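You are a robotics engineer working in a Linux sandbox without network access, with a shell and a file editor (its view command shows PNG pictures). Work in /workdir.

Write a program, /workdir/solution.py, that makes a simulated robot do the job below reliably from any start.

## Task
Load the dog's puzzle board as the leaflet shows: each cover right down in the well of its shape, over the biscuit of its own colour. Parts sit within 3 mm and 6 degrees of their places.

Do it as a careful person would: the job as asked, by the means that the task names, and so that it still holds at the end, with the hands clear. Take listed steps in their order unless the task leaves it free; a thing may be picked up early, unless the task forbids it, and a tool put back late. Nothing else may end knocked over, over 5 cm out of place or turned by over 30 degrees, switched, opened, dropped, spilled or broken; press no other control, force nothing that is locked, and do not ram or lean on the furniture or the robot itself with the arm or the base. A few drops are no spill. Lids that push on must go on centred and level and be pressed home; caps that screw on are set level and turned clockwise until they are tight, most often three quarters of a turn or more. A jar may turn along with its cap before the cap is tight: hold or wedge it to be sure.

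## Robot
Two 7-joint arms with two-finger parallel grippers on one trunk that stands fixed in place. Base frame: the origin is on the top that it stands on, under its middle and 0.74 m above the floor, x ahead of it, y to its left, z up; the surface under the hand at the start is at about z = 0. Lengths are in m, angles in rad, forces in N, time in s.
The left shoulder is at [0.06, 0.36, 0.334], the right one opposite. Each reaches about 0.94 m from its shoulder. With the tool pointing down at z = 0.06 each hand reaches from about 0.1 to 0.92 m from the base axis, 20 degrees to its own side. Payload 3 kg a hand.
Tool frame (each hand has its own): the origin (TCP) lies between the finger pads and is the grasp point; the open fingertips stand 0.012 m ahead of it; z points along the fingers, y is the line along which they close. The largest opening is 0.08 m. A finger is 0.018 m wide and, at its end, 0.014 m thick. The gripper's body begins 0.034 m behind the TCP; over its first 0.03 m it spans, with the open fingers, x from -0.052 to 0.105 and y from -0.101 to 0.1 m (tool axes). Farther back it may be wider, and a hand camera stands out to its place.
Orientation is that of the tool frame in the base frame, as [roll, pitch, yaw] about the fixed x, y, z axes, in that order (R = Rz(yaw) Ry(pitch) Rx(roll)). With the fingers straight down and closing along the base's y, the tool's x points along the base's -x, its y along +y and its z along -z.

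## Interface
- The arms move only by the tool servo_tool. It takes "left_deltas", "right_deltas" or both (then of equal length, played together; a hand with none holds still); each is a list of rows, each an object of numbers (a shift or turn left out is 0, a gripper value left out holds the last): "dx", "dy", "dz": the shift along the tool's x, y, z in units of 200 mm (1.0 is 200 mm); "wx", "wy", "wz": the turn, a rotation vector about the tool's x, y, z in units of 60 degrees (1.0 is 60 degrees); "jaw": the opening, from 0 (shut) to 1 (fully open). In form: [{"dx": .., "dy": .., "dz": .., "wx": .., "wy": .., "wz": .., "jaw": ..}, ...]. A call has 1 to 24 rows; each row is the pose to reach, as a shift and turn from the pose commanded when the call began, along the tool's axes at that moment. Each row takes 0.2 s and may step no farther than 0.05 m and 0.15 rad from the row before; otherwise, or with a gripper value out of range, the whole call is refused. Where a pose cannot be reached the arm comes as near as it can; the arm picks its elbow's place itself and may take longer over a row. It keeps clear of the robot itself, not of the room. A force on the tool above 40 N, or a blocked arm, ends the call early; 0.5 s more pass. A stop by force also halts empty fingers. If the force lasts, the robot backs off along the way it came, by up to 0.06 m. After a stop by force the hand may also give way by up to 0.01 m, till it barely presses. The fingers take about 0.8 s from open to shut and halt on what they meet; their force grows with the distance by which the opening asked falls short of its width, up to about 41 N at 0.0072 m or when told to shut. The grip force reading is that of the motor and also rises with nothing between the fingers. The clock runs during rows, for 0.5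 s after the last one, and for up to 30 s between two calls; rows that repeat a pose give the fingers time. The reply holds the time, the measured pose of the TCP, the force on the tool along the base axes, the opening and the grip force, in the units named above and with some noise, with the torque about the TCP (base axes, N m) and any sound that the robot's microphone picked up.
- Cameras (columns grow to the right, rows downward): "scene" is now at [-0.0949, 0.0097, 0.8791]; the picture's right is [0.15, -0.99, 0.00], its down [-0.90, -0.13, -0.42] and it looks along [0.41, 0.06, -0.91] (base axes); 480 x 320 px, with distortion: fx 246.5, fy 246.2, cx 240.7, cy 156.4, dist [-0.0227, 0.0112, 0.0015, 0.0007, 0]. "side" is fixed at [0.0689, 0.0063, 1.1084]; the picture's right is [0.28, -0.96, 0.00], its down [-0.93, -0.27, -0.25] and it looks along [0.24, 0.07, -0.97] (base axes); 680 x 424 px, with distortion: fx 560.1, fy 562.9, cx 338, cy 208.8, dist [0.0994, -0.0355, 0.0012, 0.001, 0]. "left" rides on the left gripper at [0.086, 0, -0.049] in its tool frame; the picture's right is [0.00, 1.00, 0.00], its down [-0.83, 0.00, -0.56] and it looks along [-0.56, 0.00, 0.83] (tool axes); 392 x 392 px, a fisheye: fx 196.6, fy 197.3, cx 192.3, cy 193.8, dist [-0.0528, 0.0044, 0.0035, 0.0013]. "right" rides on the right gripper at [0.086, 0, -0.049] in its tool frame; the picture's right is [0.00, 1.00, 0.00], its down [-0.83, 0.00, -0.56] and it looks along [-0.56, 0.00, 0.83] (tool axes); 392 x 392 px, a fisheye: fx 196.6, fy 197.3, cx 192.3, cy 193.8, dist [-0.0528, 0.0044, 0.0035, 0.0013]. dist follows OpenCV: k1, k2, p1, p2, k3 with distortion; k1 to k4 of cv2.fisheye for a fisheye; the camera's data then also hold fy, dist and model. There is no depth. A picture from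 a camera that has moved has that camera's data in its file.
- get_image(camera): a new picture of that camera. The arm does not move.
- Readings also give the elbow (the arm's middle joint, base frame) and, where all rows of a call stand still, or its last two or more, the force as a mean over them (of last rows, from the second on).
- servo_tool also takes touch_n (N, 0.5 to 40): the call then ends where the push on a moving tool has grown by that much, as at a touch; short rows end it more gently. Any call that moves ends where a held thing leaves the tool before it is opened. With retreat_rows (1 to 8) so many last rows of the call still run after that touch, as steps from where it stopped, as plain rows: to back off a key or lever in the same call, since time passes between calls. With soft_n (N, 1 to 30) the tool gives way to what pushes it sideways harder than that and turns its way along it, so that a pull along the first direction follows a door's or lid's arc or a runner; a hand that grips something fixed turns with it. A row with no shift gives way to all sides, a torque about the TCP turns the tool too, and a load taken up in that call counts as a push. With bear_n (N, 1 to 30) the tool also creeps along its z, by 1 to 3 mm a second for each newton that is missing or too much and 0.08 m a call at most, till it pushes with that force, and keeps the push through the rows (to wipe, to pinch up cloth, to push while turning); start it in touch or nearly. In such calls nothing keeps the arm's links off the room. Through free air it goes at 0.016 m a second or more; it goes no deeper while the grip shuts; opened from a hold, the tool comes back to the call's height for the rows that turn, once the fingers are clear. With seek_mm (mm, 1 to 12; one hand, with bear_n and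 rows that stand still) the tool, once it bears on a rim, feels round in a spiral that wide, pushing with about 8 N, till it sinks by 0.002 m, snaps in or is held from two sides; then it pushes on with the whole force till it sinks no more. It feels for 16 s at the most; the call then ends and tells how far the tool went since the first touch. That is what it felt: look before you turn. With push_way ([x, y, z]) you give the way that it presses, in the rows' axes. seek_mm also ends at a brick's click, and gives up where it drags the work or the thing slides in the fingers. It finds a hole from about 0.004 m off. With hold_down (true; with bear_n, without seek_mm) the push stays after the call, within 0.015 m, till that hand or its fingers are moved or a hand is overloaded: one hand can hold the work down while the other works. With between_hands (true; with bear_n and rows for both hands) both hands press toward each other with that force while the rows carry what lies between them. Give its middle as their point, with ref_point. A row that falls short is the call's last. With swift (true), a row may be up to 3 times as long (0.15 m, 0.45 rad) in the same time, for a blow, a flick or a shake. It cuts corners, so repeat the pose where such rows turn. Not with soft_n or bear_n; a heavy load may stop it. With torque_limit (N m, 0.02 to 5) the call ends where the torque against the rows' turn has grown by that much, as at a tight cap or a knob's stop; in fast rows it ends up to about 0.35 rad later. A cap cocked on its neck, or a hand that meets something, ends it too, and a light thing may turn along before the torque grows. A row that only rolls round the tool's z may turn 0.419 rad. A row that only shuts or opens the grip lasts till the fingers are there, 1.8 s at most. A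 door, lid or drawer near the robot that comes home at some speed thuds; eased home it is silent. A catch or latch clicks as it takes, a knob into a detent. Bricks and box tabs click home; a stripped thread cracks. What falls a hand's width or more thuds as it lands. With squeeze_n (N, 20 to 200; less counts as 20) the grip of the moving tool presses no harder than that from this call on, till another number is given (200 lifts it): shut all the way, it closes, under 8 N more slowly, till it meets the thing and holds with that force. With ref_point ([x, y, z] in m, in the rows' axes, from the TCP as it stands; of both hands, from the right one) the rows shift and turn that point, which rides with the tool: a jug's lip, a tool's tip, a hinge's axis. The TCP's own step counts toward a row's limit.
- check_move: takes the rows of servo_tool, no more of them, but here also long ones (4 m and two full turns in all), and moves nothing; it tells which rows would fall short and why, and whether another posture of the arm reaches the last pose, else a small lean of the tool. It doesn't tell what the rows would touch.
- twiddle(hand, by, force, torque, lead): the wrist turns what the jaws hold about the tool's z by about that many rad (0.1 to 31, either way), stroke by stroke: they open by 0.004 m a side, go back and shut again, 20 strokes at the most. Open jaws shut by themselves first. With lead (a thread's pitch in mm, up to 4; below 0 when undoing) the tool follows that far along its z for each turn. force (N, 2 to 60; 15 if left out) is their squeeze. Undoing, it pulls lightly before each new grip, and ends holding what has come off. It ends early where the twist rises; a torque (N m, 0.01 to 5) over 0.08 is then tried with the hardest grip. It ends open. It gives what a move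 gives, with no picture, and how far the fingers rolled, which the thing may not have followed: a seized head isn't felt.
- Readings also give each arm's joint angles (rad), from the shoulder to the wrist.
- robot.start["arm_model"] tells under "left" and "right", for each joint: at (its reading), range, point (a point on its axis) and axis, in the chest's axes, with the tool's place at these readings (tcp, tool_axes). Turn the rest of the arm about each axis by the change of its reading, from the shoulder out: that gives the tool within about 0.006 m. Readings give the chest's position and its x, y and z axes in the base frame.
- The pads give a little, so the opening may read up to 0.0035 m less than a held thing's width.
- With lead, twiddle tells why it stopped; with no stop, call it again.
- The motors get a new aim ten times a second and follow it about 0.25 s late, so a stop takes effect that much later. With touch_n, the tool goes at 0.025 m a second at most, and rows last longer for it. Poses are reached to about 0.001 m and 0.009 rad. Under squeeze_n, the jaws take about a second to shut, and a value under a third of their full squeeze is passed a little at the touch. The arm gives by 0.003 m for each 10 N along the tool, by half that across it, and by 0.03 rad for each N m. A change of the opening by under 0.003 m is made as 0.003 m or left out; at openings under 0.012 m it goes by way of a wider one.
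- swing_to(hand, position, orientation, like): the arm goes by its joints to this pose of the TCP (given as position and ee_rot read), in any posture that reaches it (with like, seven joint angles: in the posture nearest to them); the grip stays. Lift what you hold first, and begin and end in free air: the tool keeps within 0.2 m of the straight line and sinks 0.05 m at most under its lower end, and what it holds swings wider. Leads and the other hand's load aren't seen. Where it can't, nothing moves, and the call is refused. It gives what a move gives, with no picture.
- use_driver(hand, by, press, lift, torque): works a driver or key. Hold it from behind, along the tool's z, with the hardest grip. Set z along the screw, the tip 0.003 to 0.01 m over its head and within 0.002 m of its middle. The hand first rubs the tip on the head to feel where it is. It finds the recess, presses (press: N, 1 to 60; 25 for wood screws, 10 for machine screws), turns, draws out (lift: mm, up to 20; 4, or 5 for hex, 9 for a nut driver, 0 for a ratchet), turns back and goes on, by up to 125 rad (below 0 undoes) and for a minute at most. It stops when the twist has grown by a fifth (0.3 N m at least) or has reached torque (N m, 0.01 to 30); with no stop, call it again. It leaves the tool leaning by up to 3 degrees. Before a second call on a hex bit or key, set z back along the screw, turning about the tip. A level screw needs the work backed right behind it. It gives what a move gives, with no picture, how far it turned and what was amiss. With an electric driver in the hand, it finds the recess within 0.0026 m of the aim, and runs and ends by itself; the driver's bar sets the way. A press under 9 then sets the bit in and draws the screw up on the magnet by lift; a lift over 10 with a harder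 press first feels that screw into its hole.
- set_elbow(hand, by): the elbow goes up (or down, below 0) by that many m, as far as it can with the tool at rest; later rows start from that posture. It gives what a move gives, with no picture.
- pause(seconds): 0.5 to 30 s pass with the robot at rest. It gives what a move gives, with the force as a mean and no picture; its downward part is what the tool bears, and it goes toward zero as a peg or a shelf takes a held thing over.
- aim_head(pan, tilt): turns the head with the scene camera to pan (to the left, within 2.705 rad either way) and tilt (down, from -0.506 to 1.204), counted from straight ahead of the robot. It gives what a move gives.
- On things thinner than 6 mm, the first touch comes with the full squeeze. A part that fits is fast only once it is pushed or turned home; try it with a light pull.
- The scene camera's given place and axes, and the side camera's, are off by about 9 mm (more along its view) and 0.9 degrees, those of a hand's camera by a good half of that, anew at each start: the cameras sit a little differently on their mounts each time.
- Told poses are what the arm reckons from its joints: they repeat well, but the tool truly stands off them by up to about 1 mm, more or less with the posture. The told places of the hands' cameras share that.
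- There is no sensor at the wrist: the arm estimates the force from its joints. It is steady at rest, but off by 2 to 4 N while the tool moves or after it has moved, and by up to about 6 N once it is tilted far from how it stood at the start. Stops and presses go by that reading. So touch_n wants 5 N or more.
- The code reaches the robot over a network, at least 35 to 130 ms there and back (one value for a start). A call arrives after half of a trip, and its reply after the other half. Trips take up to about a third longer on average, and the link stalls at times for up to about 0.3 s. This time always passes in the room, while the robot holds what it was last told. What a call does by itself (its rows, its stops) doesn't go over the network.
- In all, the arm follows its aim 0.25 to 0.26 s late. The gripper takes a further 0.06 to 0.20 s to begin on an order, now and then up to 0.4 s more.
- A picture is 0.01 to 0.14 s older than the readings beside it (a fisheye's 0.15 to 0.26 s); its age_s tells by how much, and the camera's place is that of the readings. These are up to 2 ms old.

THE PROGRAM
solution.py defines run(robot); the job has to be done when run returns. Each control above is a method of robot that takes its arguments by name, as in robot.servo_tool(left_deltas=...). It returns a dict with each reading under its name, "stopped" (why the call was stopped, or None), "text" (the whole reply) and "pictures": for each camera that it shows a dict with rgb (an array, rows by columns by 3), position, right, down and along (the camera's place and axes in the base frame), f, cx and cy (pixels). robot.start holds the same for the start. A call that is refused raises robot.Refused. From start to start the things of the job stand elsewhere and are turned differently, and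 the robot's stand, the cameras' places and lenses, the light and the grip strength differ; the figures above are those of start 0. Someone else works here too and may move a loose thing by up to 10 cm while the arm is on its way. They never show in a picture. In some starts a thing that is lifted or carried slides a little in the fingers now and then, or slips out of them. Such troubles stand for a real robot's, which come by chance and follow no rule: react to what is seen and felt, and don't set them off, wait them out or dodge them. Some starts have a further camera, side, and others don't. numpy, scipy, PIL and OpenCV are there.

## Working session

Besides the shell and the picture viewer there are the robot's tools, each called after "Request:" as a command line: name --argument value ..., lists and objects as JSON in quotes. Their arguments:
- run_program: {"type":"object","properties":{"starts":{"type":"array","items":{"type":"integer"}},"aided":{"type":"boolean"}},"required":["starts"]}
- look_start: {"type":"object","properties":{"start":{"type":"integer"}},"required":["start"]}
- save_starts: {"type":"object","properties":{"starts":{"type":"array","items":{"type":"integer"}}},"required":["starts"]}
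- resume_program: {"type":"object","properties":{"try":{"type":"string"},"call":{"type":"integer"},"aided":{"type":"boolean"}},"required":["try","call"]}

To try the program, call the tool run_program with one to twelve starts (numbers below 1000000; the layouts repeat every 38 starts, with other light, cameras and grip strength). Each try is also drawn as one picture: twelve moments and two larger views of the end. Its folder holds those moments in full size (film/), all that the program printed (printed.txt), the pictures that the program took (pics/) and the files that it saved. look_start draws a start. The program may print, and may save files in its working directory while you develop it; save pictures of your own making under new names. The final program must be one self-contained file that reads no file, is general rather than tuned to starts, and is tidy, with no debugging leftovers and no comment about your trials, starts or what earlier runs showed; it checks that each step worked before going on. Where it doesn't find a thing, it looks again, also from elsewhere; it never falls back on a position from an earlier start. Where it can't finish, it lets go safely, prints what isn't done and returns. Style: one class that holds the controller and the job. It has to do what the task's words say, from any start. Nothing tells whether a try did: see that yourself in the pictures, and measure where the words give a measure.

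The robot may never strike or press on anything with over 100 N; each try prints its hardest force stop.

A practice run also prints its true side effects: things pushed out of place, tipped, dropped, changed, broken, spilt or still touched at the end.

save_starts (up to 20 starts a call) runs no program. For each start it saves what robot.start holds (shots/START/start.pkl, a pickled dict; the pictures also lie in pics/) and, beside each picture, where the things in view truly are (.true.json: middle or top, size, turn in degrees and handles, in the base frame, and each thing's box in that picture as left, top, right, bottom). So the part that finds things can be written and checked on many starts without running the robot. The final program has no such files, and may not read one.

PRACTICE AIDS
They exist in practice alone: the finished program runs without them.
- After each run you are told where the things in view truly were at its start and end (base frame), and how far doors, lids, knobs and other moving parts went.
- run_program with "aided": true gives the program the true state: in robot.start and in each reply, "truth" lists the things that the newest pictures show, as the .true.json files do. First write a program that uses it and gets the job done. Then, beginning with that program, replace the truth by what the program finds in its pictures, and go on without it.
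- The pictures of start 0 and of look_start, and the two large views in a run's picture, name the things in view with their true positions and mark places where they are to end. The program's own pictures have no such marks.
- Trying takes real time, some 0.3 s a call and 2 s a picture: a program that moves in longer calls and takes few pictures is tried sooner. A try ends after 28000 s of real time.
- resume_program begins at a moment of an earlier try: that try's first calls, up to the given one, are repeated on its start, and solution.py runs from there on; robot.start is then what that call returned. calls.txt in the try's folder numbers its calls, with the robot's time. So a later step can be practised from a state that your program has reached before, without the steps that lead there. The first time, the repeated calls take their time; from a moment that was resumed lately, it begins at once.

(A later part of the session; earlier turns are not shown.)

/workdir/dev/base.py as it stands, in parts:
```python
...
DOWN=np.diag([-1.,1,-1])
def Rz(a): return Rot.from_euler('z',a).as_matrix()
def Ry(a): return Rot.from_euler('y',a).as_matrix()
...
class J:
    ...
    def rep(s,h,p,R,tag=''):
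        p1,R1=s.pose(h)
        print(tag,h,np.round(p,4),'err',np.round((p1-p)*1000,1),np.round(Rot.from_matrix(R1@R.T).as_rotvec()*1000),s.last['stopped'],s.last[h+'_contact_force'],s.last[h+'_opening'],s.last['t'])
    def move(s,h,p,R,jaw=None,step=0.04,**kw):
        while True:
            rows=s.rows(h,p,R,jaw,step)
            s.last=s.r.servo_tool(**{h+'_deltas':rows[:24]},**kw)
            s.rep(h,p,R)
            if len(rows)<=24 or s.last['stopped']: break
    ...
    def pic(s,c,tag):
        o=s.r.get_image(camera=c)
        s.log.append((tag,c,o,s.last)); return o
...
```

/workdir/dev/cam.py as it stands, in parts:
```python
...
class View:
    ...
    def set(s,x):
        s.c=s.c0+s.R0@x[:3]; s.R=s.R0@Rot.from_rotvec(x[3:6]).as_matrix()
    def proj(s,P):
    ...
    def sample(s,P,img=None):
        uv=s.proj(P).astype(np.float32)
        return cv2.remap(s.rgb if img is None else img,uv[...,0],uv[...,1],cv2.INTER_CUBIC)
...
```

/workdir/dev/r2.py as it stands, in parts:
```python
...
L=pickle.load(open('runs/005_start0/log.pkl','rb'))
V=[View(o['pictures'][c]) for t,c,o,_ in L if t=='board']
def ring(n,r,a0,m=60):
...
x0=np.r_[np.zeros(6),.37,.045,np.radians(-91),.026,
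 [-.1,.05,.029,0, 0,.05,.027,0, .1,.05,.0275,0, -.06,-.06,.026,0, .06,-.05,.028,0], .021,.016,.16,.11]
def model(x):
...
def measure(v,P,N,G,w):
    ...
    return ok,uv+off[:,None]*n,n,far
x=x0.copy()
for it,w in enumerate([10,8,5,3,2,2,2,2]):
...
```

Request:
run_program --starts '[0]' --aided true

```text
start 0: the program ran to its end; ended at 13 s after 98 calls; force stops 0; side effects: none; picture: runs/006_start0/film.png
truly, at the start (base frame, m): puzzle board middle [0.37, 0.045, 0.013], turned -91.0 degrees; bone biscuit middle [0.234, -0.22, 0.008], turned 64.0 degrees; round cover middle [0.353, 0.289, 0.028], turned 146.0 degrees; bone biscuit middle [0.255, 0.26, 0.008], turned 162.0 degrees; square cover middle [0.405, -0.177, 0.028], turned -111.0 degrees; bone biscuit middle [0.181, -0.384, 0.008], turned 25.0 degrees; six-sided cover middle [0.399, 0.394, 0.028], turned -67.0 degrees; bone biscuit middle [0.278, -0.166, 0.008], turned 104.0 degrees; three-sided cover middle [0.405, -0.317, 0.028], turned 139.0 degrees; bone biscuit middle [0.245, 0.406, 0.008], turned 69.0 degrees; five-sided cover middle [0.369, 0.506, 0.028], turned 59.0 degrees; leaflet middle [0.628, 0.079, 0.133], turned -83.0 degrees; dog toys carton middle [0.615, 0.5, 0.045], turned -93.0 degrees; dog leads carton middle [0.62, -0.39, 0.045], turned -88.0 degrees
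truly, at the end (base frame, m): puzzle board middle [0.37, 0.045, 0.013], turned -91.0 degrees; bone biscuit middle [0.234, -0.22, 0.008], turned 64.0 degrees; round cover middle [0.353, 0.289, 0.028], turned 146.0 degrees; bone biscuit middle [0.255, 0.26, 0.008], turned 162.0 degrees; square cover middle [0.405, -0.177, 0.028], turned -111.0 degrees; bone biscuit middle [0.181, -0.384, 0.008], turned 25.0 degrees; six-sided cover middle [0.399, 0.394, 0.028], turned -67.0 degrees; bone biscuit middle [0.278, -0.166, 0.008], turned 104.0 degrees; three-sided cover middle [0.405, -0.317, 0.028], turned 139.0 degrees; bone biscuit middle [0.245, 0.406, 0.008], turned 69.0 degrees; five-sided cover middle [0.369, 0.506, 0.028], turned 59.0 degrees; dog leads carton middle [0.62, -0.39, 0.045], turned -88.0 degrees; dog toys carton middle [0.615, 0.5, 0.045], turned -93.0 degrees; leaflet middle [0.628, 0.079, 0.133], turned -83.0 degrees
-40 0.13 180  the arm would meet the robot's body; short by 0.212 m and 1.361 rad; NONE; it does with the tool turned by [-0.052, 0.524, 0.0] rad about the base axes)
-40 0.13 -135  the arm would meet the robot's body; short by 0.212 m and 1.71 rad; NONE)
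-40 0.13 -90  the arm would meet the robot's body; short by 0.212 m and 1.274 rad; NONE)
-40 0.13 -45  the arm would meet the robot's body; short by 0.225 m and 0.873 rad; NONE)
-40 0.16 0  the arm would meet the robot's body; short by 0.206 m and 0.384 rad; NONE; it does with the tool turned by [0.332, 0.401, 0.0] rad about the base axes)
-40 0.16 45  the arm would meet the robot's body; short by 0.206 m and 0.052 rad; NONE; it does with the tool turned by [-0.017, 0.262, 0.0] rad about the base axes)
-40 0.16 90  the arm would meet the robot's body; short by 0.206 m and 0.489 rad; NONE)
-40 0.16 135  joint 4 at its end ; short by 0.185 m and 0.838 rad; another posture of the arm reaches the last pose)
-40 0.16 180  the arm would meet the robot's body; short by 0.184 m and 1.222 rad; another posture of the arm reaches the last pose)
-40 0.16 -135  the arm would meet the robot's body; short by 0.185 m and 1.536 rad; NONE; it does with the tool turned by [-0.192, 0.175, 0.0] rad about the base axes)
-40 0.16 -90  the arm would meet the robot's body; short by 0.184 m and 1.134 rad; NONE)
-40 0.16 -45  the arm would meet the robot's body; short by 0.206 m and 0.82 rad; NONE; it does with the tool turned by [-0.017, 0.262, 0.0] rad about the base axes)
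-40 0.2 0  joint 4 at its end ; short by 0.14 m and 0.279 rad; NONE; it does with the tool turned by [-0.017, 0.262, 0.0] rad about the base axes)
-40 0.2 45  joint 4 at its end ; short by 0.14 m and 0.035 rad; another posture of the arm reaches the last pose)
-40 0.2 90  joint 4 at its end ; short by 0.14 m and 0.349 rad; another posture of the arm reaches the last pose)
-40 0.2 135  joint 4 at its end ; short by 0.136 m and 0.646 rad; another posture of the arm reaches the last pose)
-40 0.2 180  joint 4 at its end ; short by 0.136 m and 0.925 rad; another posture of the arm reaches the last pose)
-40 0.2 -135  joint 4 at its end ; short by 0.135 m and 1.152 rad; another posture of the arm reaches the last pose)
-40 0.2 -90  joint 4 at its end ; short by 0.136 m and 0.873 rad; another posture of the arm reaches the last pose)
-40 0.2 -45  joint 4 at its end ; short by 0.136 m and 0.559 rad; another posture of the arm reaches the last pose)
61.566797971725464
```

```bash
cd /workdir; python3 - <<'E'
import re
rows={}
for l in open('runs/006_start0/printed.txt').read().splitlines()[2:-1]:
    az,r,yaw=l.split()[:3]
    m=re.search(r'turned by (\[.*?\])',l)
    if 'another posture' in l: s='OTHER'
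    elif m:
        import numpy as np; s='lean%d'%np.degrees(np.linalg.norm(eval(m.group(1))))
    elif 'NONE' in l: s='--'
    else: s='ok'
    rows.setdefault((az,r),[]).append(f'{s:7}')
print(' '*12,[0,45,90,135,180,-135,-90,-45])
for k,v in rows.items(): print(f'{k[0]:>4} {k[1]:5}',' '.join(v))
E
```

```text
             [0, 45, 90, 135, 180, -135, -90, -45]
   0 0.11  --      --      --      --      --      --      --      --     
   0 0.13  --      --      --      --      lean30  --      --      --     
   0 0.16  --      lean15  --      OTHER   OTHER   lean15  --      lean15 
   0 0.2   lean15  OTHER   lean15  OTHER   OTHER   OTHER   lean15  OTHER  
  60 0.11  --      --      --      --      --      --      --      --     
  60 0.13  --      --      --      --      lean30  --      --      --     
  60 0.16  --      lean14  --      lean15  OTHER   lean15  --      lean15 
  60 0.2   lean14  OTHER   lean14  OTHER   OTHER   OTHER   lean15  OTHER  
 -40 0.11  --      --      --      --      --      --      --      --     
 -40 0.13  --      --      --      lean30  lean30  --      --      --     
 -40 0.16  lean29  lean15  --      OTHER   OTHER   lean14  --      lean15 
 -40 0.2   lean15  OTHER   OTHER   OTHER   OTHER   OTHER   OTHER   OTHER  
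```

```bash
cd /workdir; cp dev/base.py solution.py; cat >> solution.py <<'E'
def run(robot):
    j=J(robot)
    j.move('right',[0.42,-0.3,0.3],DOWN)
    j.move('left',[0.42,0.3,0.3],DOWN)
    # left camera looks along -y, level
    R=Rz(-np.pi/2)@Ry(-np.radians(56))@DOWN
    j.move('left',[0.42,0.06,0.26],R)
    for yaw,jaw in [(0,0.0),(-90,0.0),(-90,1.0),(90,0.18),(-180,0.18)]:
        if yaw==-180: j.move('right',[0.42,-0.13,0.22],Rz(0)@DOWN); j.move('right',[0.42,-0.13,0.22],Rz(-1.5)@DOWN)
        if yaw==90: j.move('right',[0.42,-0.13,0.22],Rz(0)@DOWN)
        j.move('right',[0.42,-0.13,0.22],Rz(np.radians(yaw)*0.999)@DOWN); j.jaw('right',jaw)
        j.last=robot.pause(seconds=0.5); j.pic('left','g')
    j.pic('right','own')
    pickle.dump(j.log,open('log.pkl','wb'))
E
```

```text
(no output)
```

Request:
run_program --starts '[21]' --aided true

```text
start 21: the program ran to its end; ended at 37 s after 27 calls; force stops 0; side effects: none; picture: runs/007_start21/film.png
truly, at the start (base frame, m): puzzle board middle [0.435, 0.05, 0.013], turned -90.0 degrees; bone biscuit middle [0.343, -0.168, 0.008], turned -46.0 degrees; round cover middle [0.503, 0.26, 0.028], turned -10.0 degrees; bone biscuit middle [0.362, 0.259, 0.008], turned -39.0 degrees; square cover middle [0.437, -0.176, 0.028], turned -29.0 degrees; bone biscuit middle [0.252, -0.221, 0.008], turned 173.0 degrees; six-sided cover middle [0.493, 0.347, 0.028], turned -67.0 degrees; bone biscuit middle [0.437, -0.248, 0.008], turned 33.0 degrees; three-sided cover middle [0.427, -0.397, 0.028], turned 46.0 degrees; bone biscuit middle [0.402, 0.334, 0.008], turned 152.0 degrees; five-sided cover middle [0.355, 0.438, 0.028], turned -36.0 degrees; leaflet middle [0.706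, 0.036, 0.133], turned -91.0 degrees; dog leads carton middle [0.67, -0.39, 0.045], turned -88.0 degrees; dog toys carton middle [0.665, 0.5, 0.045], turned -93.0 degrees
truly, at the end (base frame, m): puzzle board middle [0.435, 0.05, 0.013], turned -90.0 degrees; bone biscuit middle [0.343, -0.168, 0.008], turned -46.0 degrees; round cover middle [0.503, 0.26, 0.028], turned -10.0 degrees; bone biscuit middle [0.362, 0.259, 0.008], turned -39.0 degrees; square cover middle [0.437, -0.176, 0.028], turned -29.0 degrees; bone biscuit middle [0.252, -0.221, 0.008], turned 173.0 degrees; six-sided cover middle [0.493, 0.347, 0.028], turned -67.0 degrees; bone biscuit middle [0.437, -0.248, 0.008], turned 33.0 degrees; three-sided cover middle [0.427, -0.397, 0.028], turned 46.0 degrees; bone biscuit middle [0.402, 0.334, 0.008], turned 152.0 degrees; five-sided cover middle [0.355, 0.438, 0.028], turned -36.0 degrees; leaflet middle [0.706, 0.036, 0.133], turned -91.0 degrees; dog leads carton middle [0.67, -0.39, 0.045], turned -88.0 degrees
 right [ 0.42 -0.3   0.3 ] err [-0.2 -0.2  0. ] [ 2. -2. -2.] None [0.5, 0.8, -0.3] 0.0802 1.9
 left [0.42 0.3  0.3 ] err [-0.1  0.   0. ] [-2. -2. -1.] None [2.1, 0.0, -0.2] 0.0802 2.9
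 left [0.42 0.06 0.26] err [ 0.2  0.6 -0.8] [ 0. -4.  2.] None [2.8, -2.4, -0.6] 0.0802 6.1
 right [ 0.42 -0.13  0.22] err [-1.1 -0.2 -0.2] [-2.  2. -4.] None [-0.2, -1.3, -0.2] 0.0802 7.7
jaw 0.0 0.0 34.4 9.2
 right [ 0.42 -0.13  0.22] err [ 0.3 -0.2  0.1] [-4.  0.  4.] None [-0.4, 0.5, -0.4] 0.0 13.3
jaw 0.0 0.0 33.8 14.0
 right [ 0.42 -0.13  0.22] err [0.1 0.5 0.1] [ 5.  0. -1.] None [-0.3, 0.0, -0.2] 0.0 15.9
jaw 1.0 0.0798 0.1 17.4
 right [ 0.42 -0.13  0.22] err [-0.1  0.   0.4] [ 0.  2. -0.] None [-0.1, -0.3, -0.8] 0.0798 21.5
 right [ 0.42 -0.13  0.22] err [ 0.   0.4 -0.3] [-3. -7.  0.] None [-0.2, -0.4, 0.3] 0.0798 24.5
jaw 0.18 0.0148 0.0 25.8
 right [ 0.42 -0.13  0.22] err [-0.1 -0.5 -0.3] [ 2.  4. -4.] None [-0.4, -1.3, 0.7] 0.0148 30.0
 right [ 0.42 -0.13  0.22] err [-0.3 -0.1  0.4] [-0.  2.  0.] None [0.6, -1.0, 0.6] 0.0148 32.7
 right [ 0.42 -0.13  0.22] err [ 0.5  0.2 -0.2] [ -1.   4. 856.] None [-1.1, -1.0, -0.6] 0.0148 34.7
jaw 0.18 0.0148 0.1 35.5
```

```bash
cd /workdir; cat > dev/g.py <<'E'
import sys; sys.path.insert(0,'dev')
from cam import *
import pickle
L=pickle.load(open('runs/007_start21/log.pkl','rb'))
out=[]
for i,ax in [(0,0),(3,1),(2,1)]:
    t,c,o,last=L[i]; v=View(o['pictures'][c])
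    p=np.array(last['right_position']); R=Rot.from_euler('xyz',last['right_ee_rot']).as_matrix()
    A,Z=np.meshgrid(np.arange(-.13,.13,.0004),np.arange(-.22,.03,.0004))
    P=np.zeros(A.shape+(3,)); P[...,ax]=A; P[...,2]=Z
    im=v.sample(P@R.T+p)[...,::-1].copy(); im=(255*(im/255.)**.7).astype(np.uint8)
    print(R.T@(v.c-p))
    for a in np.arange(-.12,.13,.02):
        u=int(round((a+.13)/.0004)); cv2.line(im,(u,0),(u,700),(255,255,0),1); cv2.putText(im,'%d'%round(a*1000),(u+2,12),0,.4,(0,255,255))
    for a in np.arange(-.2,.03,.02):
        u=int(round((a+.22)/.0004)); cv2.line(im,(0,u),(700,u),(255,255,0),1); cv2.putText(im,'%d'%round(a*1000),(2,u-2),0,.4,(0,255,255))
    out.append(im)
out.append(cv2.resize(L[-1][2]['pictures']['right']['rgb'][::-1,::-1,::-1],out[0].shape[1::-1]))
cv2.imwrite('v/a.png',np.vstack([np.hstack(out[:2]),np.hstack(out[2:])]))
E
python3 dev/g.py
```

```text
[0.00119366 0.27919937 0.00458867]
[-0.27851234  0.00108152  0.00375743]
[ 0.27847124 -0.00104063  0.00649286]
```

View /workdir/v/a.png

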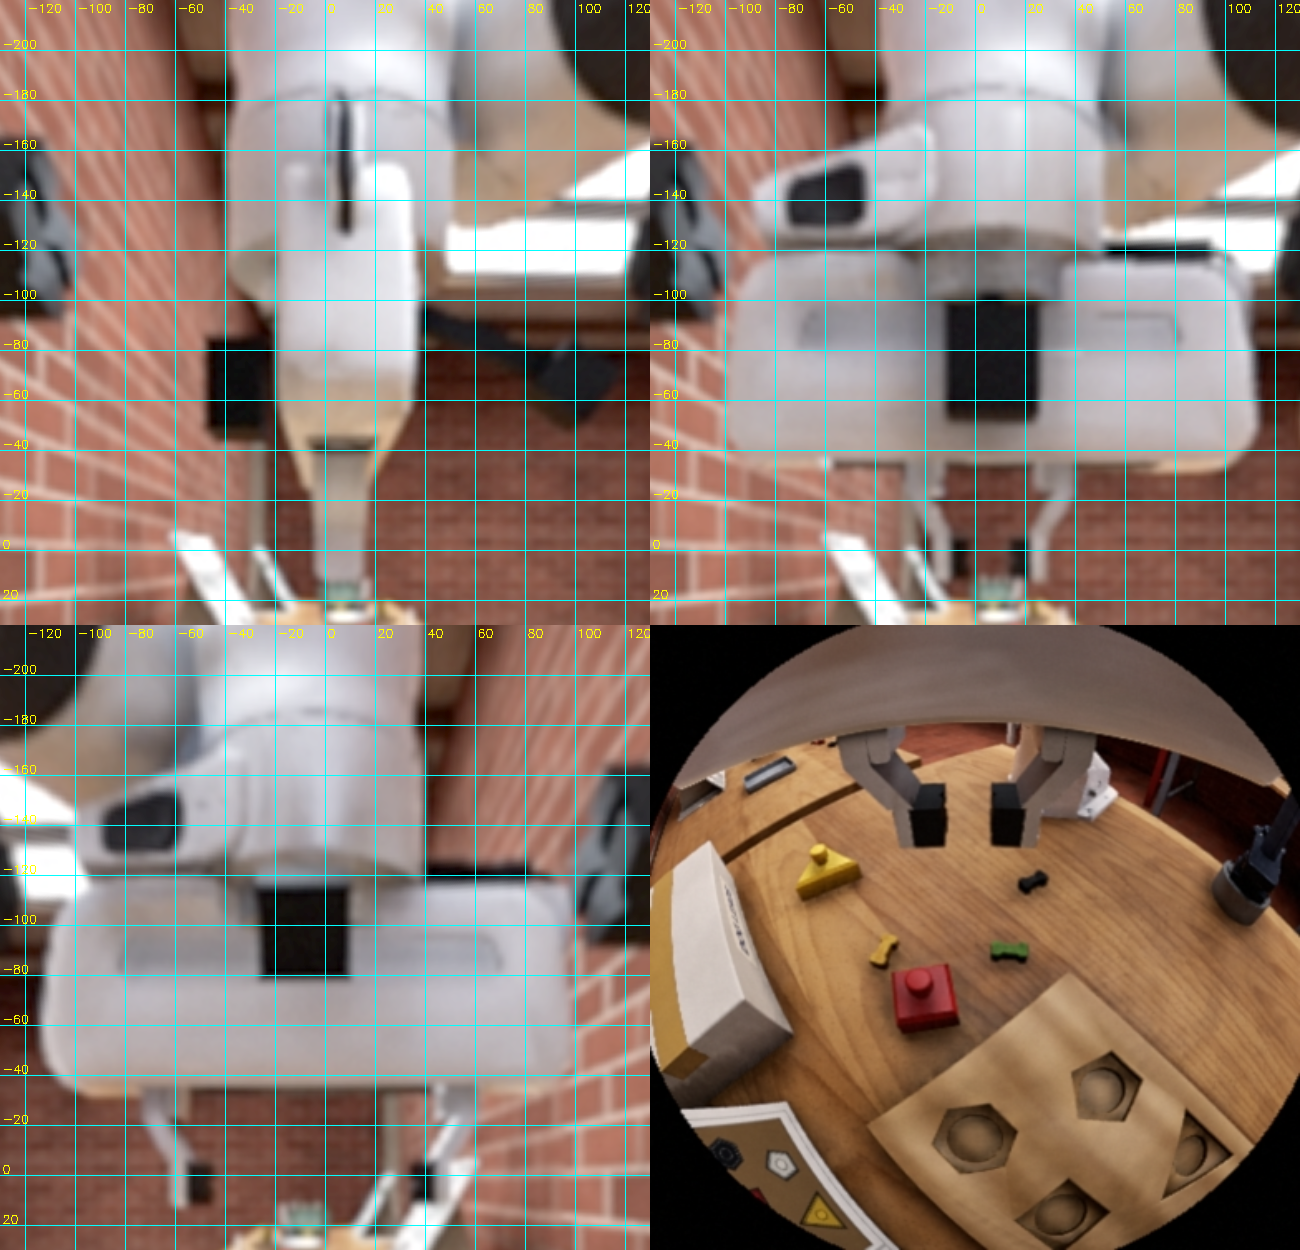

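```bash
cd /workdir; cat >> dev/cam.py <<'E'
def ray(v,uv):
    uv=np.asarray(uv,float); m=(uv-v.cc)/v.f
    if v.fish:
        d=np.linalg.norm(m,axis=-1); t=d.copy(); k=v.k
        for _ in range(8):
            t2=t*t; t=d/(1+t2*(k[0]+t2*(k[1]+t2*(k[2]+t2*k[3]))))
        q=np.concatenate([m*(np.sin(t)/(d+1e-12))[...,None],np.cos(t)[...,None]],-1)
    else:
        n=cv2.undistortPoints(m.reshape(-1,1,2),np.eye(3),v.k).reshape(m.shape)
        q=np.concatenate([n,np.ones(m.shape[:-1]+(1,))],-1)
    return q@v.R.T
def onz(v,uv,z=0):
    d=ray(v,uv); return v.c+d*((z-v.c[2])/d[...,2])[...,None]
E
cat > dev/room.py <<'E'
import sys; sys.path.insert(0,'dev')
from cam import *
import pickle
np.set_printoptions(precision=3,suppress=True)
L=pickle.load(open('runs/005_start0/log.pkl','rb'))
v=View(L[3][2]['pictures']['scene'])
f=lambda x,y:np.array([(x-720)/1.5,(y-480)/1.5])
for n,p,z in [('table front left',f(752,880),0),('front right',f(1363,877),0),('back left',f(832,560),0),('left mid',f(802,690),0),('back right',f(1286,558),0),('mast front',f(1077,777),0.06),('mast l',f(1055,815),0.02),('mast r',f(1099,815),0.02),('baseL back',f(915,860),0),('baseL side',f(967,790),0),('leaf bl',f(980,631),0),('leaf br',f(1126,614),0),('leaf tl',f(949,514),.265),('leaf tr',f(1127,494),.265)]:
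    P=onz(v,p,z); print(n,P, (P-[.628,.079,0])@Rz(np.radians(-83)) if 'leaf' in n else '')
v=View(L[1][2]['pictures']['scene']); print(v.c)
im=v.rgb[...,::-1].copy()
for y,col in [(0.72,(0,255,0)),(0.76,(255,0,0))]:
  for z in [0,.2,.4,.5]:
    P=np.c_[np.linspace(-.1,.78,30),np.full(30,y),np.full(30,z)]
    for u in v.proj(P): cv2.circle(im,tuple(np.round(u).astype(int)),1,col,-1)
cv2.imwrite('v/a.png',cv2.resize(im,None,fx=2,fy=2))
E
python3 dev/room.py
cat > dev/cv.py <<'E'
import sys; sys.path.insert(0,'dev')
from cam import *
import pickle
L=pickle.load(open('runs/004_start0/log.pkl','rb'))
E
```

```text
table front left [-0.146  0.72   0.   ] 
front right [-0.139 -0.616  0.   ] 
back left [0.753 0.768 0.   ] 
left mid [0.311 0.736 0.   ] 
back right [ 0.759 -0.63   0.   ] 
mast front [0.069 0.009 0.06 ] 
mast l [-0.009  0.059  0.02 ] 
mast r [-0.009 -0.04   0.02 ] 
baseL back [-0.105  0.368  0.   ] 
baseL side [0.05  0.269 0.   ] 
leaf bl [0.492 0.283 0.   ] [-0.219 -0.11   0.   ]
leaf br [ 0.549 -0.128  0.   ] [ 0.196 -0.104  0.   ]
leaf tl [0.628 0.301 0.265] [-0.22   0.027  0.265]
leaf tr [ 0.691 -0.107  0.265] [0.192 0.04  0.265]
[-0.124  0.092  0.925]
```

```bash
cd /workdir; cp dev/base.py solution.py; cat >> solution.py <<'E'
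W={'round':(-.102,.05,0,0),'square':(0,.05,4,0),'six-sided':(.102,.05,6,0),'three-sided':(-.06,-.062,3,0),'five-sided':(.06,-.052,5,0)}
def run(robot):
    j=J(robot)
    th=robot.start['truth']
    get=lambda n:[t for t in th if t['name']==n]
    b=np.array(get('puzzle board')[0]['centre']); by=np.radians(get('puzzle board')[0]['yaw'])
    def look(h,tag):
        j.last=robot.pause(seconds=0.5); j.pic(h,tag)
    def well(n): return b*[1,1,0]+Rz(by)@[W[n][0],W[n][1],0]
    def truth(n):
        for t in j.last['truth']:
            if n in t['name']: print('   ',t['name'],t['centre'],t['yaw'],t['tilt'],t['foot_top_z'])
    j.move('right',[0.45,-0.36,0.25],DOWN)
    j.move('left',[0.45,0.36,0.25],DOWN)
    for h,names,home in [('left',['round','six-sided','five-sided'],[0.45,0.36,0.25]),('right',['square','three-sided'],[0.45,-0.36,0.25])]:
        for (x,y,z,a) in [(0.03,0,0.13,0),(0,0,0.15,0.9),(0,0,0.15,-0.9),(0.02,0.0,0.09,0)]:
            j.move(h,[b[0]+x,b[1]+y,z],Rz(a)@DOWN); look(h,'board')
        j.move(h,[b[0],b[1],0.15],DOWN)
        for n in names:
            c=np.array(get(n+' cover')[0]['centre'])
            j.move(h,[c[0],c[1],0.13],DOWN); look(h,n)
            j.move(h,[c[0]+0.03,c[1],0.08],DOWN); look(h,n)
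            j.move(h,[c[0],c[1],0.08],DOWN)
            j.move(h,[c[0],c[1],0.05],DOWN); look(h,n)
            j.move(h,[c[0],c[1],0.13],DOWN)
        if h=='left': j.move(h,home,DOWN)
    # biscuit
    h='right'; t=get('bone biscuit')[3]; c=np.array(t['centre']); a=np.radians(t['yaw'])
    R=Rz(a)@DOWN
    j.move(h,[c[0],c[1],0.13],R,jaw=0.45)
    j.move(h,[c[0],c[1],0.07],R); look(h,'bone')
    j.move(h,[c[0],c[1],0.04],R); look(h,'bone')
    j.move(h,[c[0],c[1],0.0205],R,touch_n=6); look(h,'bone')
    j.jaw(h,0.0,squeeze_n=20); look(h,'bone')
    j.move(h,[c[0],c[1],0.08],R); look(h,'boneheld'); truth('bone')
    w=well('three-sided'); R=Rz(by+np.pi)@DOWN
    j.move(h,[w[0],w[1],0.08],R); look(h,'boneover')
    j.move(h,[w[0],w[1],0.045],R); look(h,'boneover')
    j.move(h,[w[0],w[1],0.018],R,touch_n=5); print(j.last['text'][:900]); look(h,'bonein')
    j.jaw(h,(j.last[h+'_opening']+0.005)/0.08)
    j.move(h,[w[0],w[1],0.08],R); look(h,'bonedone'); truth('bone')
    for n in ['three-sided','square']:
        t=get(n+' cover')[0]; c=np.array(t['centre']); a=np.radians(t['yaw'])
        j.move(h,[c[0],c[1],0.13],DOWN,jaw=0.6)
        j.move(h,[c[0],c[1],0.05],DOWN,touch_n=6)
        j.jaw(h,0.0,squeeze_n=200); look(h,n+'grip')
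        j.move(h,[c[0],c[1],0.12],DOWN); look(h,n+'held'); truth(n)
        per=2*np.pi/W[n][2]; d=(by-a+per/2)%per-per/2
        w=well(n); R=Rz(d)@DOWN
        j.move(h,[w[0],w[1],0.12],R); look(h,n+'over')
        j.move(h,[w[0],w[1],0.085],R); look(h,n+'over'); truth(n)
        j.move(h,[w[0]+(0.002 if n=='square' else 0),w[1],0.06],R,touch_n=5); look(h,n+'touch'); truth(n)
        j.last=robot.servo_tool(right_deltas=[{}]*3,bear_n=8,seek_mm=4); print(j.last['text'][-400:]); j.rep(h,w,R); look(h,n+'seek'); truth(n)
        j.jaw(h,0.5)
        j.move(h,[w[0],w[1],0.13],R); look(h,n+'done'); truth(n); truth('board')
    pickle.dump(j.log,open('log.pkl','wb'))
E
```

```text
(no output)
```

Request:
run_program --starts '[21]' --aided true

```text
start 21: the program ran to its end; ended at 185 s after 161 calls; force stops 0; side effects: none; picture: runs/008_start21/film.png
truly, at the start (base frame, m): puzzle board middle [0.435, 0.05, 0.013], turned -90.0 degrees; bone biscuit middle [0.343, -0.168, 0.008], turned -46.0 degrees; round cover middle [0.503, 0.26, 0.028], turned -10.0 degrees; bone biscuit middle [0.362, 0.259, 0.008], turned -39.0 degrees; square cover middle [0.437, -0.176, 0.028], turned -29.0 degrees; bone biscuit middle [0.252, -0.221, 0.008], turned 173.0 degrees; six-sided cover middle [0.493, 0.347, 0.028], turned -67.0 degrees; bone biscuit middle [0.437, -0.248, 0.008], turned 33.0 degrees; three-sided cover middle [0.427, -0.397, 0.028], turned 46.0 degrees; bone biscuit middle [0.402, 0.334, 0.008], turned 152.0 degrees; five-sided cover middle [0.355, 0.438, 0.028], turned -36.0 degrees; leaflet middle [0.706, 0.036, 0.133], turned -91.0 degrees; dog leads carton middle [0.67, -0.39, 0.045], turned -88.0 degrees; dog toys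 carton middle [0.665, 0.5, 0.045], turned -93.0 degrees
truly, at the end (base frame, m): puzzle board middle [0.435, 0.046, 0.013], turned -90.0 degrees; bone biscuit middle [0.343, -0.168, 0.008], turned -46.0 degrees; round cover middle [0.503, 0.26, 0.028], turned -10.0 degrees; bone biscuit middle [0.362, 0.259, 0.008], turned -39.0 degrees; square cover middle [0.484, 0.047, 0.044], turned 0.0 degrees; bone biscuit middle [0.252, -0.221, 0.008], turned 173.0 degrees; six-sided cover middle [0.493, 0.347, 0.028], turned -67.0 degrees; bone biscuit middle [0.373, 0.108, 0.016], turned 90.0 degrees; three-sided cover middle [0.373, 0.118, 0.051], turned 29.0 degrees; bone biscuit middle [0.402, 0.334, 0.008], turned 152.0 degrees; five-sided cover middle [0.355, 0.438, 0.028], turned -36.0 degrees; leaflet middle [0.706, 0.036, 0.133], turned -91.0 degrees; dog toys carton middle [0.665, 0.5, 0.045], turned -93.0 degrees
, -0.288, 0.532, 1.414]
right_elbow: [0.2179, -0.2031, 0.573]
right joints allow a turn about the tool's z of: [1.396, -5.585]
the right tool went since the first touch: [-0.001, 0.0038, -0.0001]
chest position: [-0.0, -0.0001, 0.3341]
chest axes: [[1.0, 0.0, 0.0001], [0.0, 1.0, 0.0], [-0.0001, 0.0, 1.0]]
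head pan, tilt: [0.112, 1.075]
 right [0.373 0.11  0.   ] err [-0.2  4.6 76.4] [ 1. -3. 53.] None [-2.1, -1.1, 7.0] 0.0205 140.9
    three-sided cover [0.375, 0.123, 0.054] 32.0 0 [0.026, 0.081]
jaw 0.5 0.0395 0.1 143.4
 right [0.373 0.11  0.13 ] err [ 0.1 -1.3 -3. ] [-2.  0. -1.] None [-0.2, -0.7, -1.0] 0.0395 144.3
    three-sided cover [0.375, 0.123, 0.054] 32.0 0 [0.026, 0.081]
    puzzle board [0.434, 0.05, 0.013] -90.0 0 [0.0, 0.026]
 right [ 0.437 -0.176  0.13 ] err [ 0.1 -0.1  0.3] [2. 3. 4.] None [-0.6, 0.2, 1.1] 0.0475 147.7
 right [ 0.437 -0.176  0.05 ] err [ 0.5  0.2 -0.5] [1. 3. 4.] None [-0.3, -0.1, 1.5] 0.0475 151.5
jaw 0.0 0.0205 43.7 152.7
 right [ 0.437 -0.176  0.12 ] err [-0.3  0.2 -0.2] [1. 2. 2.] None [0.5, 0.5, -1.5] 0.0205 154.7
    square cover [0.436, -0.175, 0.098] -29.0 0 [0.07, 0.126]
 right [0.485 0.05  0.12 ] err [-0.2 -0.2 -1.1] [-2. -3.  3.] None [0.0, -0.6, -0.2] 0.0205 157.6
 right [0.485 0.05  0.085] err [0.3 0.2 0.4] [-0. -3. -1.] None [0.4, -0.1, -0.4] 0.0205 159.4
    square cover [0.484, 0.05, 0.063] 0.0 0 [0.035, 0.091]
 right [0.487 0.05  0.06 ] err [-0.7 -0.   5.6] [-3.  3.  0.] stopped in row 1 (right hand): the force on the tool changed by as much as was asked; the commanded pose now lies on the row's line, as far along as the tool got [-0.8, -0.2, 0.9] 0.0205 162.2
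    square cover [0.485, 0.05, 0.044] 0.0 0 [0.016, 0.071]
rip_force: 44.2
right_joint angles: [0.482, 0.565, 0.274, 2.059, -0.307, 0.552, 0.482]
right_elbow: [0.259, -0.2311, 0.5581]
right joints allow a turn about the tool's z of: [2.443, -4.538]
the right tool went since the first touch: [-0.002, -0.0031, 0.0002]
chest position: [-0.0, -0.0001, 0.3341]
chest axes: [[1.0, 0.0, 0.0001], [0.0, 1.0, 0.0], [-0.0001, 0.0, 1.0]]
head pan, tilt: [0.112, 1.075]
 right [0.485 0.05  0.   ] err [-0.5 -2.8 66. ] [ -7. -12. -11.] None [5.9, -4.4, 9.7] 0.0205 180.5
    square cover [0.484, 0.047, 0.044] 0.0 1 [0.016, 0.072]
jaw 0.5 0.0395 0.0 183.0
 right [0.485 0.05  0.13 ] err [-3.6  2.  -4.6] [-1.  4. 11.] None [0.4, -0.6, 0.3] 0.0395 183.9
    square cover [0.484, 0.047, 0.044] 0.0 0 [0.016, 0.071]
    puzzle board [0.435, 0.046, 0.013] -90.0 0 [0.0, 0.026]
```

```bash
cd /workdir; grep -v "^left\|^chest\|^head\|^right_\|^right j" runs/008_start21/printed.txt | sed -n '34,95p' | cut -c1-260
```

```text
 right [ 0.427 -0.397  0.13 ] err [ 0.1 -0.4  0.5] [ 1. -0. -1.] None [-0.2, 1.1, 0.5] 0.0802 72.7
 right [ 0.457 -0.397  0.08 ] err [-0.3 -0.6 -0.2] [-4.  2. -0.] None [-1.0, -0.7, 0.3] 0.0802 74.8
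 right [ 0.427 -0.397  0.08 ] err [-0.2  0.6 -0.1] [ 6. -0. -2.] None [0.3, -0.4, -0.2] 0.0802 76.6
 right [ 0.427 -0.397  0.05 ] err [ 0.  -0.2  0. ] [-4.  1. -2.] None [-0.7, -0.7, 0.9] 0.0802 77.4
 right [ 0.427 -0.397  0.13 ] err [-0.2 -0.8 -0.1] [-4. -2. -2.] None [-0.4, -0.8, 0.2] 0.0802 79.5
 right [ 0.437 -0.248  0.13 ] err [-0.5  0.9  1.1] [1. 4. 5.] None [0.0, -1.1, -0.7] 0.0357 81.0
 right [ 0.437 -0.248  0.07 ] err [-0.3  0.  -0.6] [1. 1. 2.] None [-0.4, -0.8, -0.7] 0.0357 82.0
 right [ 0.437 -0.248  0.04 ] err [1.3 0.5 0.4] [ 2. -1.  2.] None [-0.9, -0.7, 1.0] 0.0357 83.9
 right [ 0.437  -0.248   0.0205] err [ 0.   0.2 -0.6] [ 2. -1.  2.] None [0.2, 0.0, 2.4] 0.0357 86.3
jaw 0.0 0.0171 16.4 89.4
 right [ 0.437 -0.248  0.08 ] err [-0.3  0.3  0.2] [-7. -1.  2.] None [-0.8, -0.4, -0.7] 0.0171 91.5
    bone biscuit [0.343, -0.168, 0.008] -46.0 0 [0.0, 0.015]
    bone biscuit [0.362, 0.259, 0.008] -39.0 0 [0.0, 0.015]
    bone biscuit [0.252, -0.221, 0.008] 173.0 0 [0.0, 0.015]
    bone biscuit [0.437, -0.247, 0.067] 33.0 1 [0.06, 0.075]
    bone biscuit [0.402, 0.334, 0.008] 152.0 0 [0.0, 0.015]
 right [0.373 0.11  0.08 ] err [ 0.1 -0.2  2.1] [4. 6. 2.] None [-0.2, -1.5, -0.6] 0.0171 95.1
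 right [0.373 0.11  0.045] err [0.5 0.1 0.6] [-4. -6. -0.] None [-0.3, -0.5, -0.4] 0.0171 97.0
 right [0.373 0.11  0.018] err [ 0.3  0.7 10.8] [ 3.  2. -2.] stopped in row 1 (right hand): the force on the tool changed by as much as was asked; the commanded pose now lies on the row's line, as far along as the tool got [1.5, -0.1, 1.0] 0.0167 99.7
t: 99.7
stopped in row 1 (right hand): the force on the tool changed by as much as was asked; the command
jaw 0.27125 0.0217 0.1 101.9
 right [0.373 0.11  0.08 ] err [ 0.1 -1.  -0.9] [-4. -2.  9.] None [0.8, -0.4, -0.7] 0.0217 102.9
    bone biscuit [0.343, -0.168, 0.008] -46.0 0 [0.0, 0.015]
    bone biscuit [0.362, 0.259, 0.008] -39.0 0 [0.0, 0.015]
    bone biscuit [0.252, -0.221, 0.008] 173.0 0 [0.0, 0.015]
    bone biscuit [0.372, 0.111, 0.016] 90.0 0 [0.008, 0.023]
    bone biscuit [0.402, 0.334, 0.008] 152.0 0 [0.0, 0.015]
 right [ 0.427 -0.397  0.13 ] err [-1.6 -0.5 -1. ] [ 6. -4. -2.] None [-0.9, -0.2, -1.2] 0.0475 107.1
 right [ 0.427 -0.397  0.05 ] err [-0.7  0.7  0.5] [ 2.  7. -1.] None [0.8, -0.5, 0.8] 0.0475 110.8
jaw 0.0 0.0205 44.1 112.0
 right [ 0.427 -0.397  0.12 ] err [-0.5  0.3 -0.5] [-8. -3. -2.] None [-0.8, -0.4, -1.2] 0.0205 114.1
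    three-sided cover [0.428, -0.388, 0.096] 44.0 1 [0.068, 0.124]
 right [0.373 0.11  0.12 ] err [-0.2  0.   3.1] [8. 3. 4.] None [0.4, -1.1, -1.2] 0.0205 118.5
 right [0.373 0.11  0.085] err [0.3 0.5 0.5] [-2. -2. -3.] None [-0.7, -0.4, -0.8] 0.0205 120.3
    three-sided cover [0.377, 0.118, 0.062] 28.0 1 [0.033, 0.09]
 right [0.373 0.11  0.06 ] err [ 0.2  0.2 16.5] [-0. -3. -5.] stopped in row 1 (right hand): the force on the tool changed by as much as was asked; the commanded pose now lies on the row's line, as far along as the tool got [0.0, 0.8, 0.7] 0.0205 122.7
    three-sided cover [0.376, 0.119, 0.054] 28.0 0 [0.026, 0.081]
grip_force: 43.1
the right tool went since the first touch: [-0.001, 0.0038, -0.0001]
 right [0.373 0.11  0.   ] err [-0.2  4.6 76.4] [ 1. -3. 53.] None [-2.1, -1.1, 7.0] 0.0205 140.9
    three-sided cover [0.375, 0.123, 0.054] 32.0 0 [0.026, 0.081]
jaw 0.5 0.0395 0.1 143.4
 right [0.373 0.11  0.13 ] err [ 0.1 -1.3 -3. ] [-2.  0. -1.] None [-0.2, -0.7, -1.0] 0.0395 144.3
    three-sided cover [0.375, 0.123, 0.054] 32.0 0 [0.026, 0.081]
    puzzle board [0.434, 0.05, 0.013] -90.0 0 [0.0, 0.026]
 right [ 0.437 -0.176  0.13 ] err [ 0.1 -0.1  0.3] [2. 3. 4.] None [-0.6, 0.2, 1.1] 0.0475 147.7
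 right [ 0.437 -0.176  0.05 ] err [ 0.5  0.2 -0.5] [1. 3. 4.] None [-0.3, -0.1, 1.5] 0.0475 151.5
jaw 0.0 0.0205 43.7 152.7
 right [ 0.437 -0.176  0.12 ] err [-0.3  0.2 -0.2] [1. 2. 2.] None [0.5, 0.5, -1.5] 0.0205 154.7
    square cover [0.436, -0.175, 0.098] -29.0 0 [0.07, 0.126]
 right [0.485 0.05  0.12 ] err [-0.2 -0.2 -1.1] [-2. -3.  3.] None [0.0, -0.6, -0.2] 0.0205 157.6
 right [0.485 0.05  0.085] err [0.3 0.2 0.4] [-0. -3. -1.] None [0.4, -0.1, -0.4] 0.0205 159.4
    square cover [0.484, 0.05, 0.063] 0.0 0 [0.035, 0.091]
 right [0.487 0.05  0.06 ] err [-0.7 -0.   5.6] [-3.  3.  0.] stopped in row 1 (right hand): the force on the tool changed by as much as was asked; the commanded pose now lies on the row's line, as far along as the tool got [-0.8, -0.2, 0.9] 0.0205 162.2
    square cover [0.485, 0.05, 0.044] 0.0 0 [0.016, 0.071]
rip_force: 44.2
the right tool went since the first touch: [-0.002, -0.0031, 0.0002]
 right [0.485 0.05  0.   ] err [-0.5 -2.8 66. ] [ -7. -12. -11.] None [5.9, -4.4, 9.7] 0.0205 180.5
    square cover [0.484, 0.047, 0.044] 0.0 1 [0.016, 0.072]
jaw 0.5 0.0395 0.0 183.0
 right [0.485 0.05  0.13 ] err [-3.6  2.  -4.6] [-1.  4. 11.] None [0.4, -0.6, 0.3] 0.0395 183.9
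```

```bash
cd /workdir; python3 -c "
import pickle,cv2,numpy as np
L=pickle.load(open('runs/008_start21/log.pkl','rb'))
print([(i,l[0]) for i,l in enumerate(L)])
sel=[i for i,l in enumerate(L) if l[0] in ('boneheld','boneover','bonein','bonedone','three-sidedheld','three-sidedover','three-sidedtouch','squareover','squaretouch','squaredone')][:12]
ims=[L[i][2]['pictures'][L[i][1]]['rgb'][::-1,::-1,::-1][20:290,60:330] for i in sel]
ims=[cv2.resize(i,None,fx=1.4,fy=1.4,interpolation=cv2.INTER_CUBIC) for i in ims]
cv2.imwrite('v/b.png',np.vstack([np.hstack(ims[i*4:i*4+4]) for i in range(3)]))
"
```

```text
[(0, 'board'), (1, 'board'), (2, 'board'), (3, 'board'), (4, 'round'), (5, 'round'), (6, 'round'), (7, 'six-sided'), (8, 'six-sided'), (9, 'six-sided'), (10, 'five-sided'), (11, 'five-sided'), (12, 'five-sided'), (13, 'board'), (14, 'board'), (15, 'board'), (16, 'board'), (17, 'square'), (18, 'square'), (19, 'square'), (20, 'three-sided'), (21, 'three-sided'), (22, 'three-sided'), (23, 'bone'), (24, 'bone'), (25, 'bone'), (26, 'bone'), (27, 'boneheld'), (28, 'boneover'), (29, 'boneover'), (30, 'bonein'), (31, 'bonedone'), (32, 'three-sidedgrip'), (33, 'three-sidedheld'), (34, 'three-sidedover'), (35, 'three-sidedover'), (36, 'three-sidedtouch'), (37, 'three-sidedseek'), (38, 'three-sideddone'), (39, 'squaregrip'), (40, 'squareheld'), (41, 'squareover'), (42, 'squareover'), (43, 'squaretouch'), (44, 'squareseek'), (45, 'squaredone')]
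```

View /workdir/v/b.png

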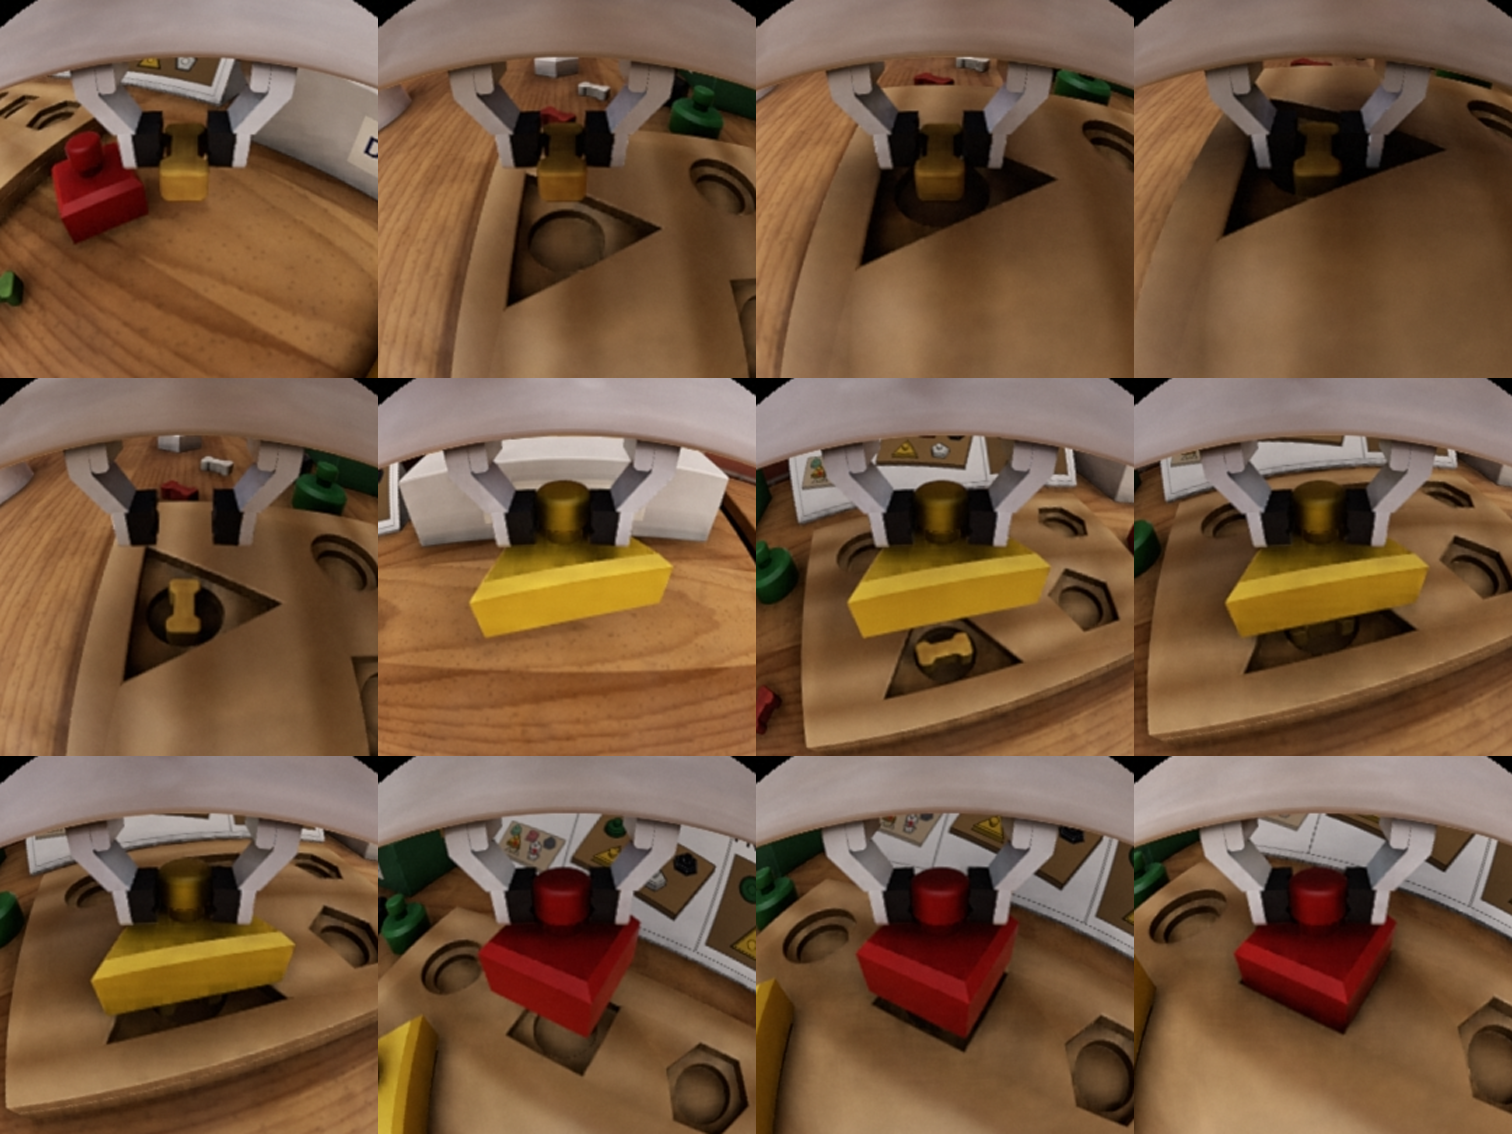

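```bash
cd /workdir; cat > dev/r3.py <<'E'
import sys; sys.path.insert(0,'dev')
src=open('dev/r2.py').read()
head=src[:src.index("x=x0.copy()")]
exec(head)
np.set_printoptions(precision=2,suppress=True)
L=pickle.load(open('runs/008_start21/log.pkl','rb'))
fixes={}
for hand in ['left','right']:
    V=[View(o['pictures'][c]) for t,c,o,_ in L if t=='board' and c==hand]
    x=x0.copy(); x[6:9]=.435,.05,-np.pi/2; x[10:30]=[-.102,.05,.029,0, 0,.05,.027,0, .102,.05,.028,0, -.06,-.062,.026,0, .06,-.052,.028,0]
    for it,w in enumerate([12,8,5,3,2,2,2,2]):
        P,N,G=model(x)
        for v in V: v.set(x[:6])
        M=[measure(v,P,N,G,w) for v in V]
        if it<3: M=[(m[0]&((G<5)|(G==10)),)+m[1:] for m in M]
        free=list(range(9)) if it<4 else [i for i in range(32) if i not in (13,9,14,15,17)]
        def res(y):
            xx=x.copy(); xx[free]=y; P,N,G=model(xx); r=[]
            for v,(ok,q,n,far) in zip(V,M):
                v.set(xx[:6]); r.append(((v.proj(P[ok])-q[ok])*n[ok]).sum(1))
            return np.concatenate(r)
        o=least_squares(res,x[free],loss='cauchy',f_scale=max(.3,w/6),x_scale=.001); x[free]=o.x
    print(hand,np.median(abs(o.fun)),'cam',x[:3]*1000,np.degrees(x[3:6]),'board',x[6:8]*1000,np.degrees(x[8]))
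    print(x[10:30].reshape(5,4)*[1000,1000,1000,57.3]); print(x[30:]*1000)
    fixes[hand]=x[:6].copy()
pickle.dump(fixes,open('dev/fix21.pkl','wb'))
out=[]
for i in [6,9,12,19,22,25,33,40]:
    t,c,o,last=L[i]; v=View(o['pictures'][c],fixes[c])
    p=np.array(last[c+'_position']); 
    u=np.round(v.proj(p+[0,0,-0.02])).astype(int)
    im=v.rgb[u[1]-75:u[1]+75,u[0]-75:u[0]+75][::-1,::-1,::-1]
    out.append(cv2.resize((255*(im/255.)**.75).astype(np.uint8),None,fx=3,fy=3,interpolation=cv2.INTER_CUBIC))
cv2.imwrite('v/a.png',np.vstack([np.hstack(out[:4]),np.hstack(out[4:])]))
E
python3 dev/r3.py
```

```text
left 0.13901073743342166 cam [ 3.89  1.54 -2.11] [ 0.28  0.11 -0.18] board [434.69  49.4 ] -89.87439618003731
[[-101.48   49.78   28.72    0.  ]
 [   0.     50.     26.86    0.  ]
 [ 101.49   49.78   27.63    0.03]
 [ -59.66  -61.62   25.77   -0.05]
 [  59.51  -51.67   27.81   -0.17]]
[ 21.18  16.06 160.   110.  ]
right 0.13986807114264663 cam [-3.59  2.   -7.23] [ 0.08 -0.33 -0.3 ] board [434.77  49.62] -89.85465660638226
[[-101.84   49.72   28.92    0.  ]
 [   0.     50.     27.      0.  ]
 [ 101.7    49.67   27.84   -0.08]
 [ -59.82  -61.95   25.97   -0.  ]
 [  59.69  -51.92   27.95   -0.04]]
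[ 21.21  16.26 160.   110.  ]
```

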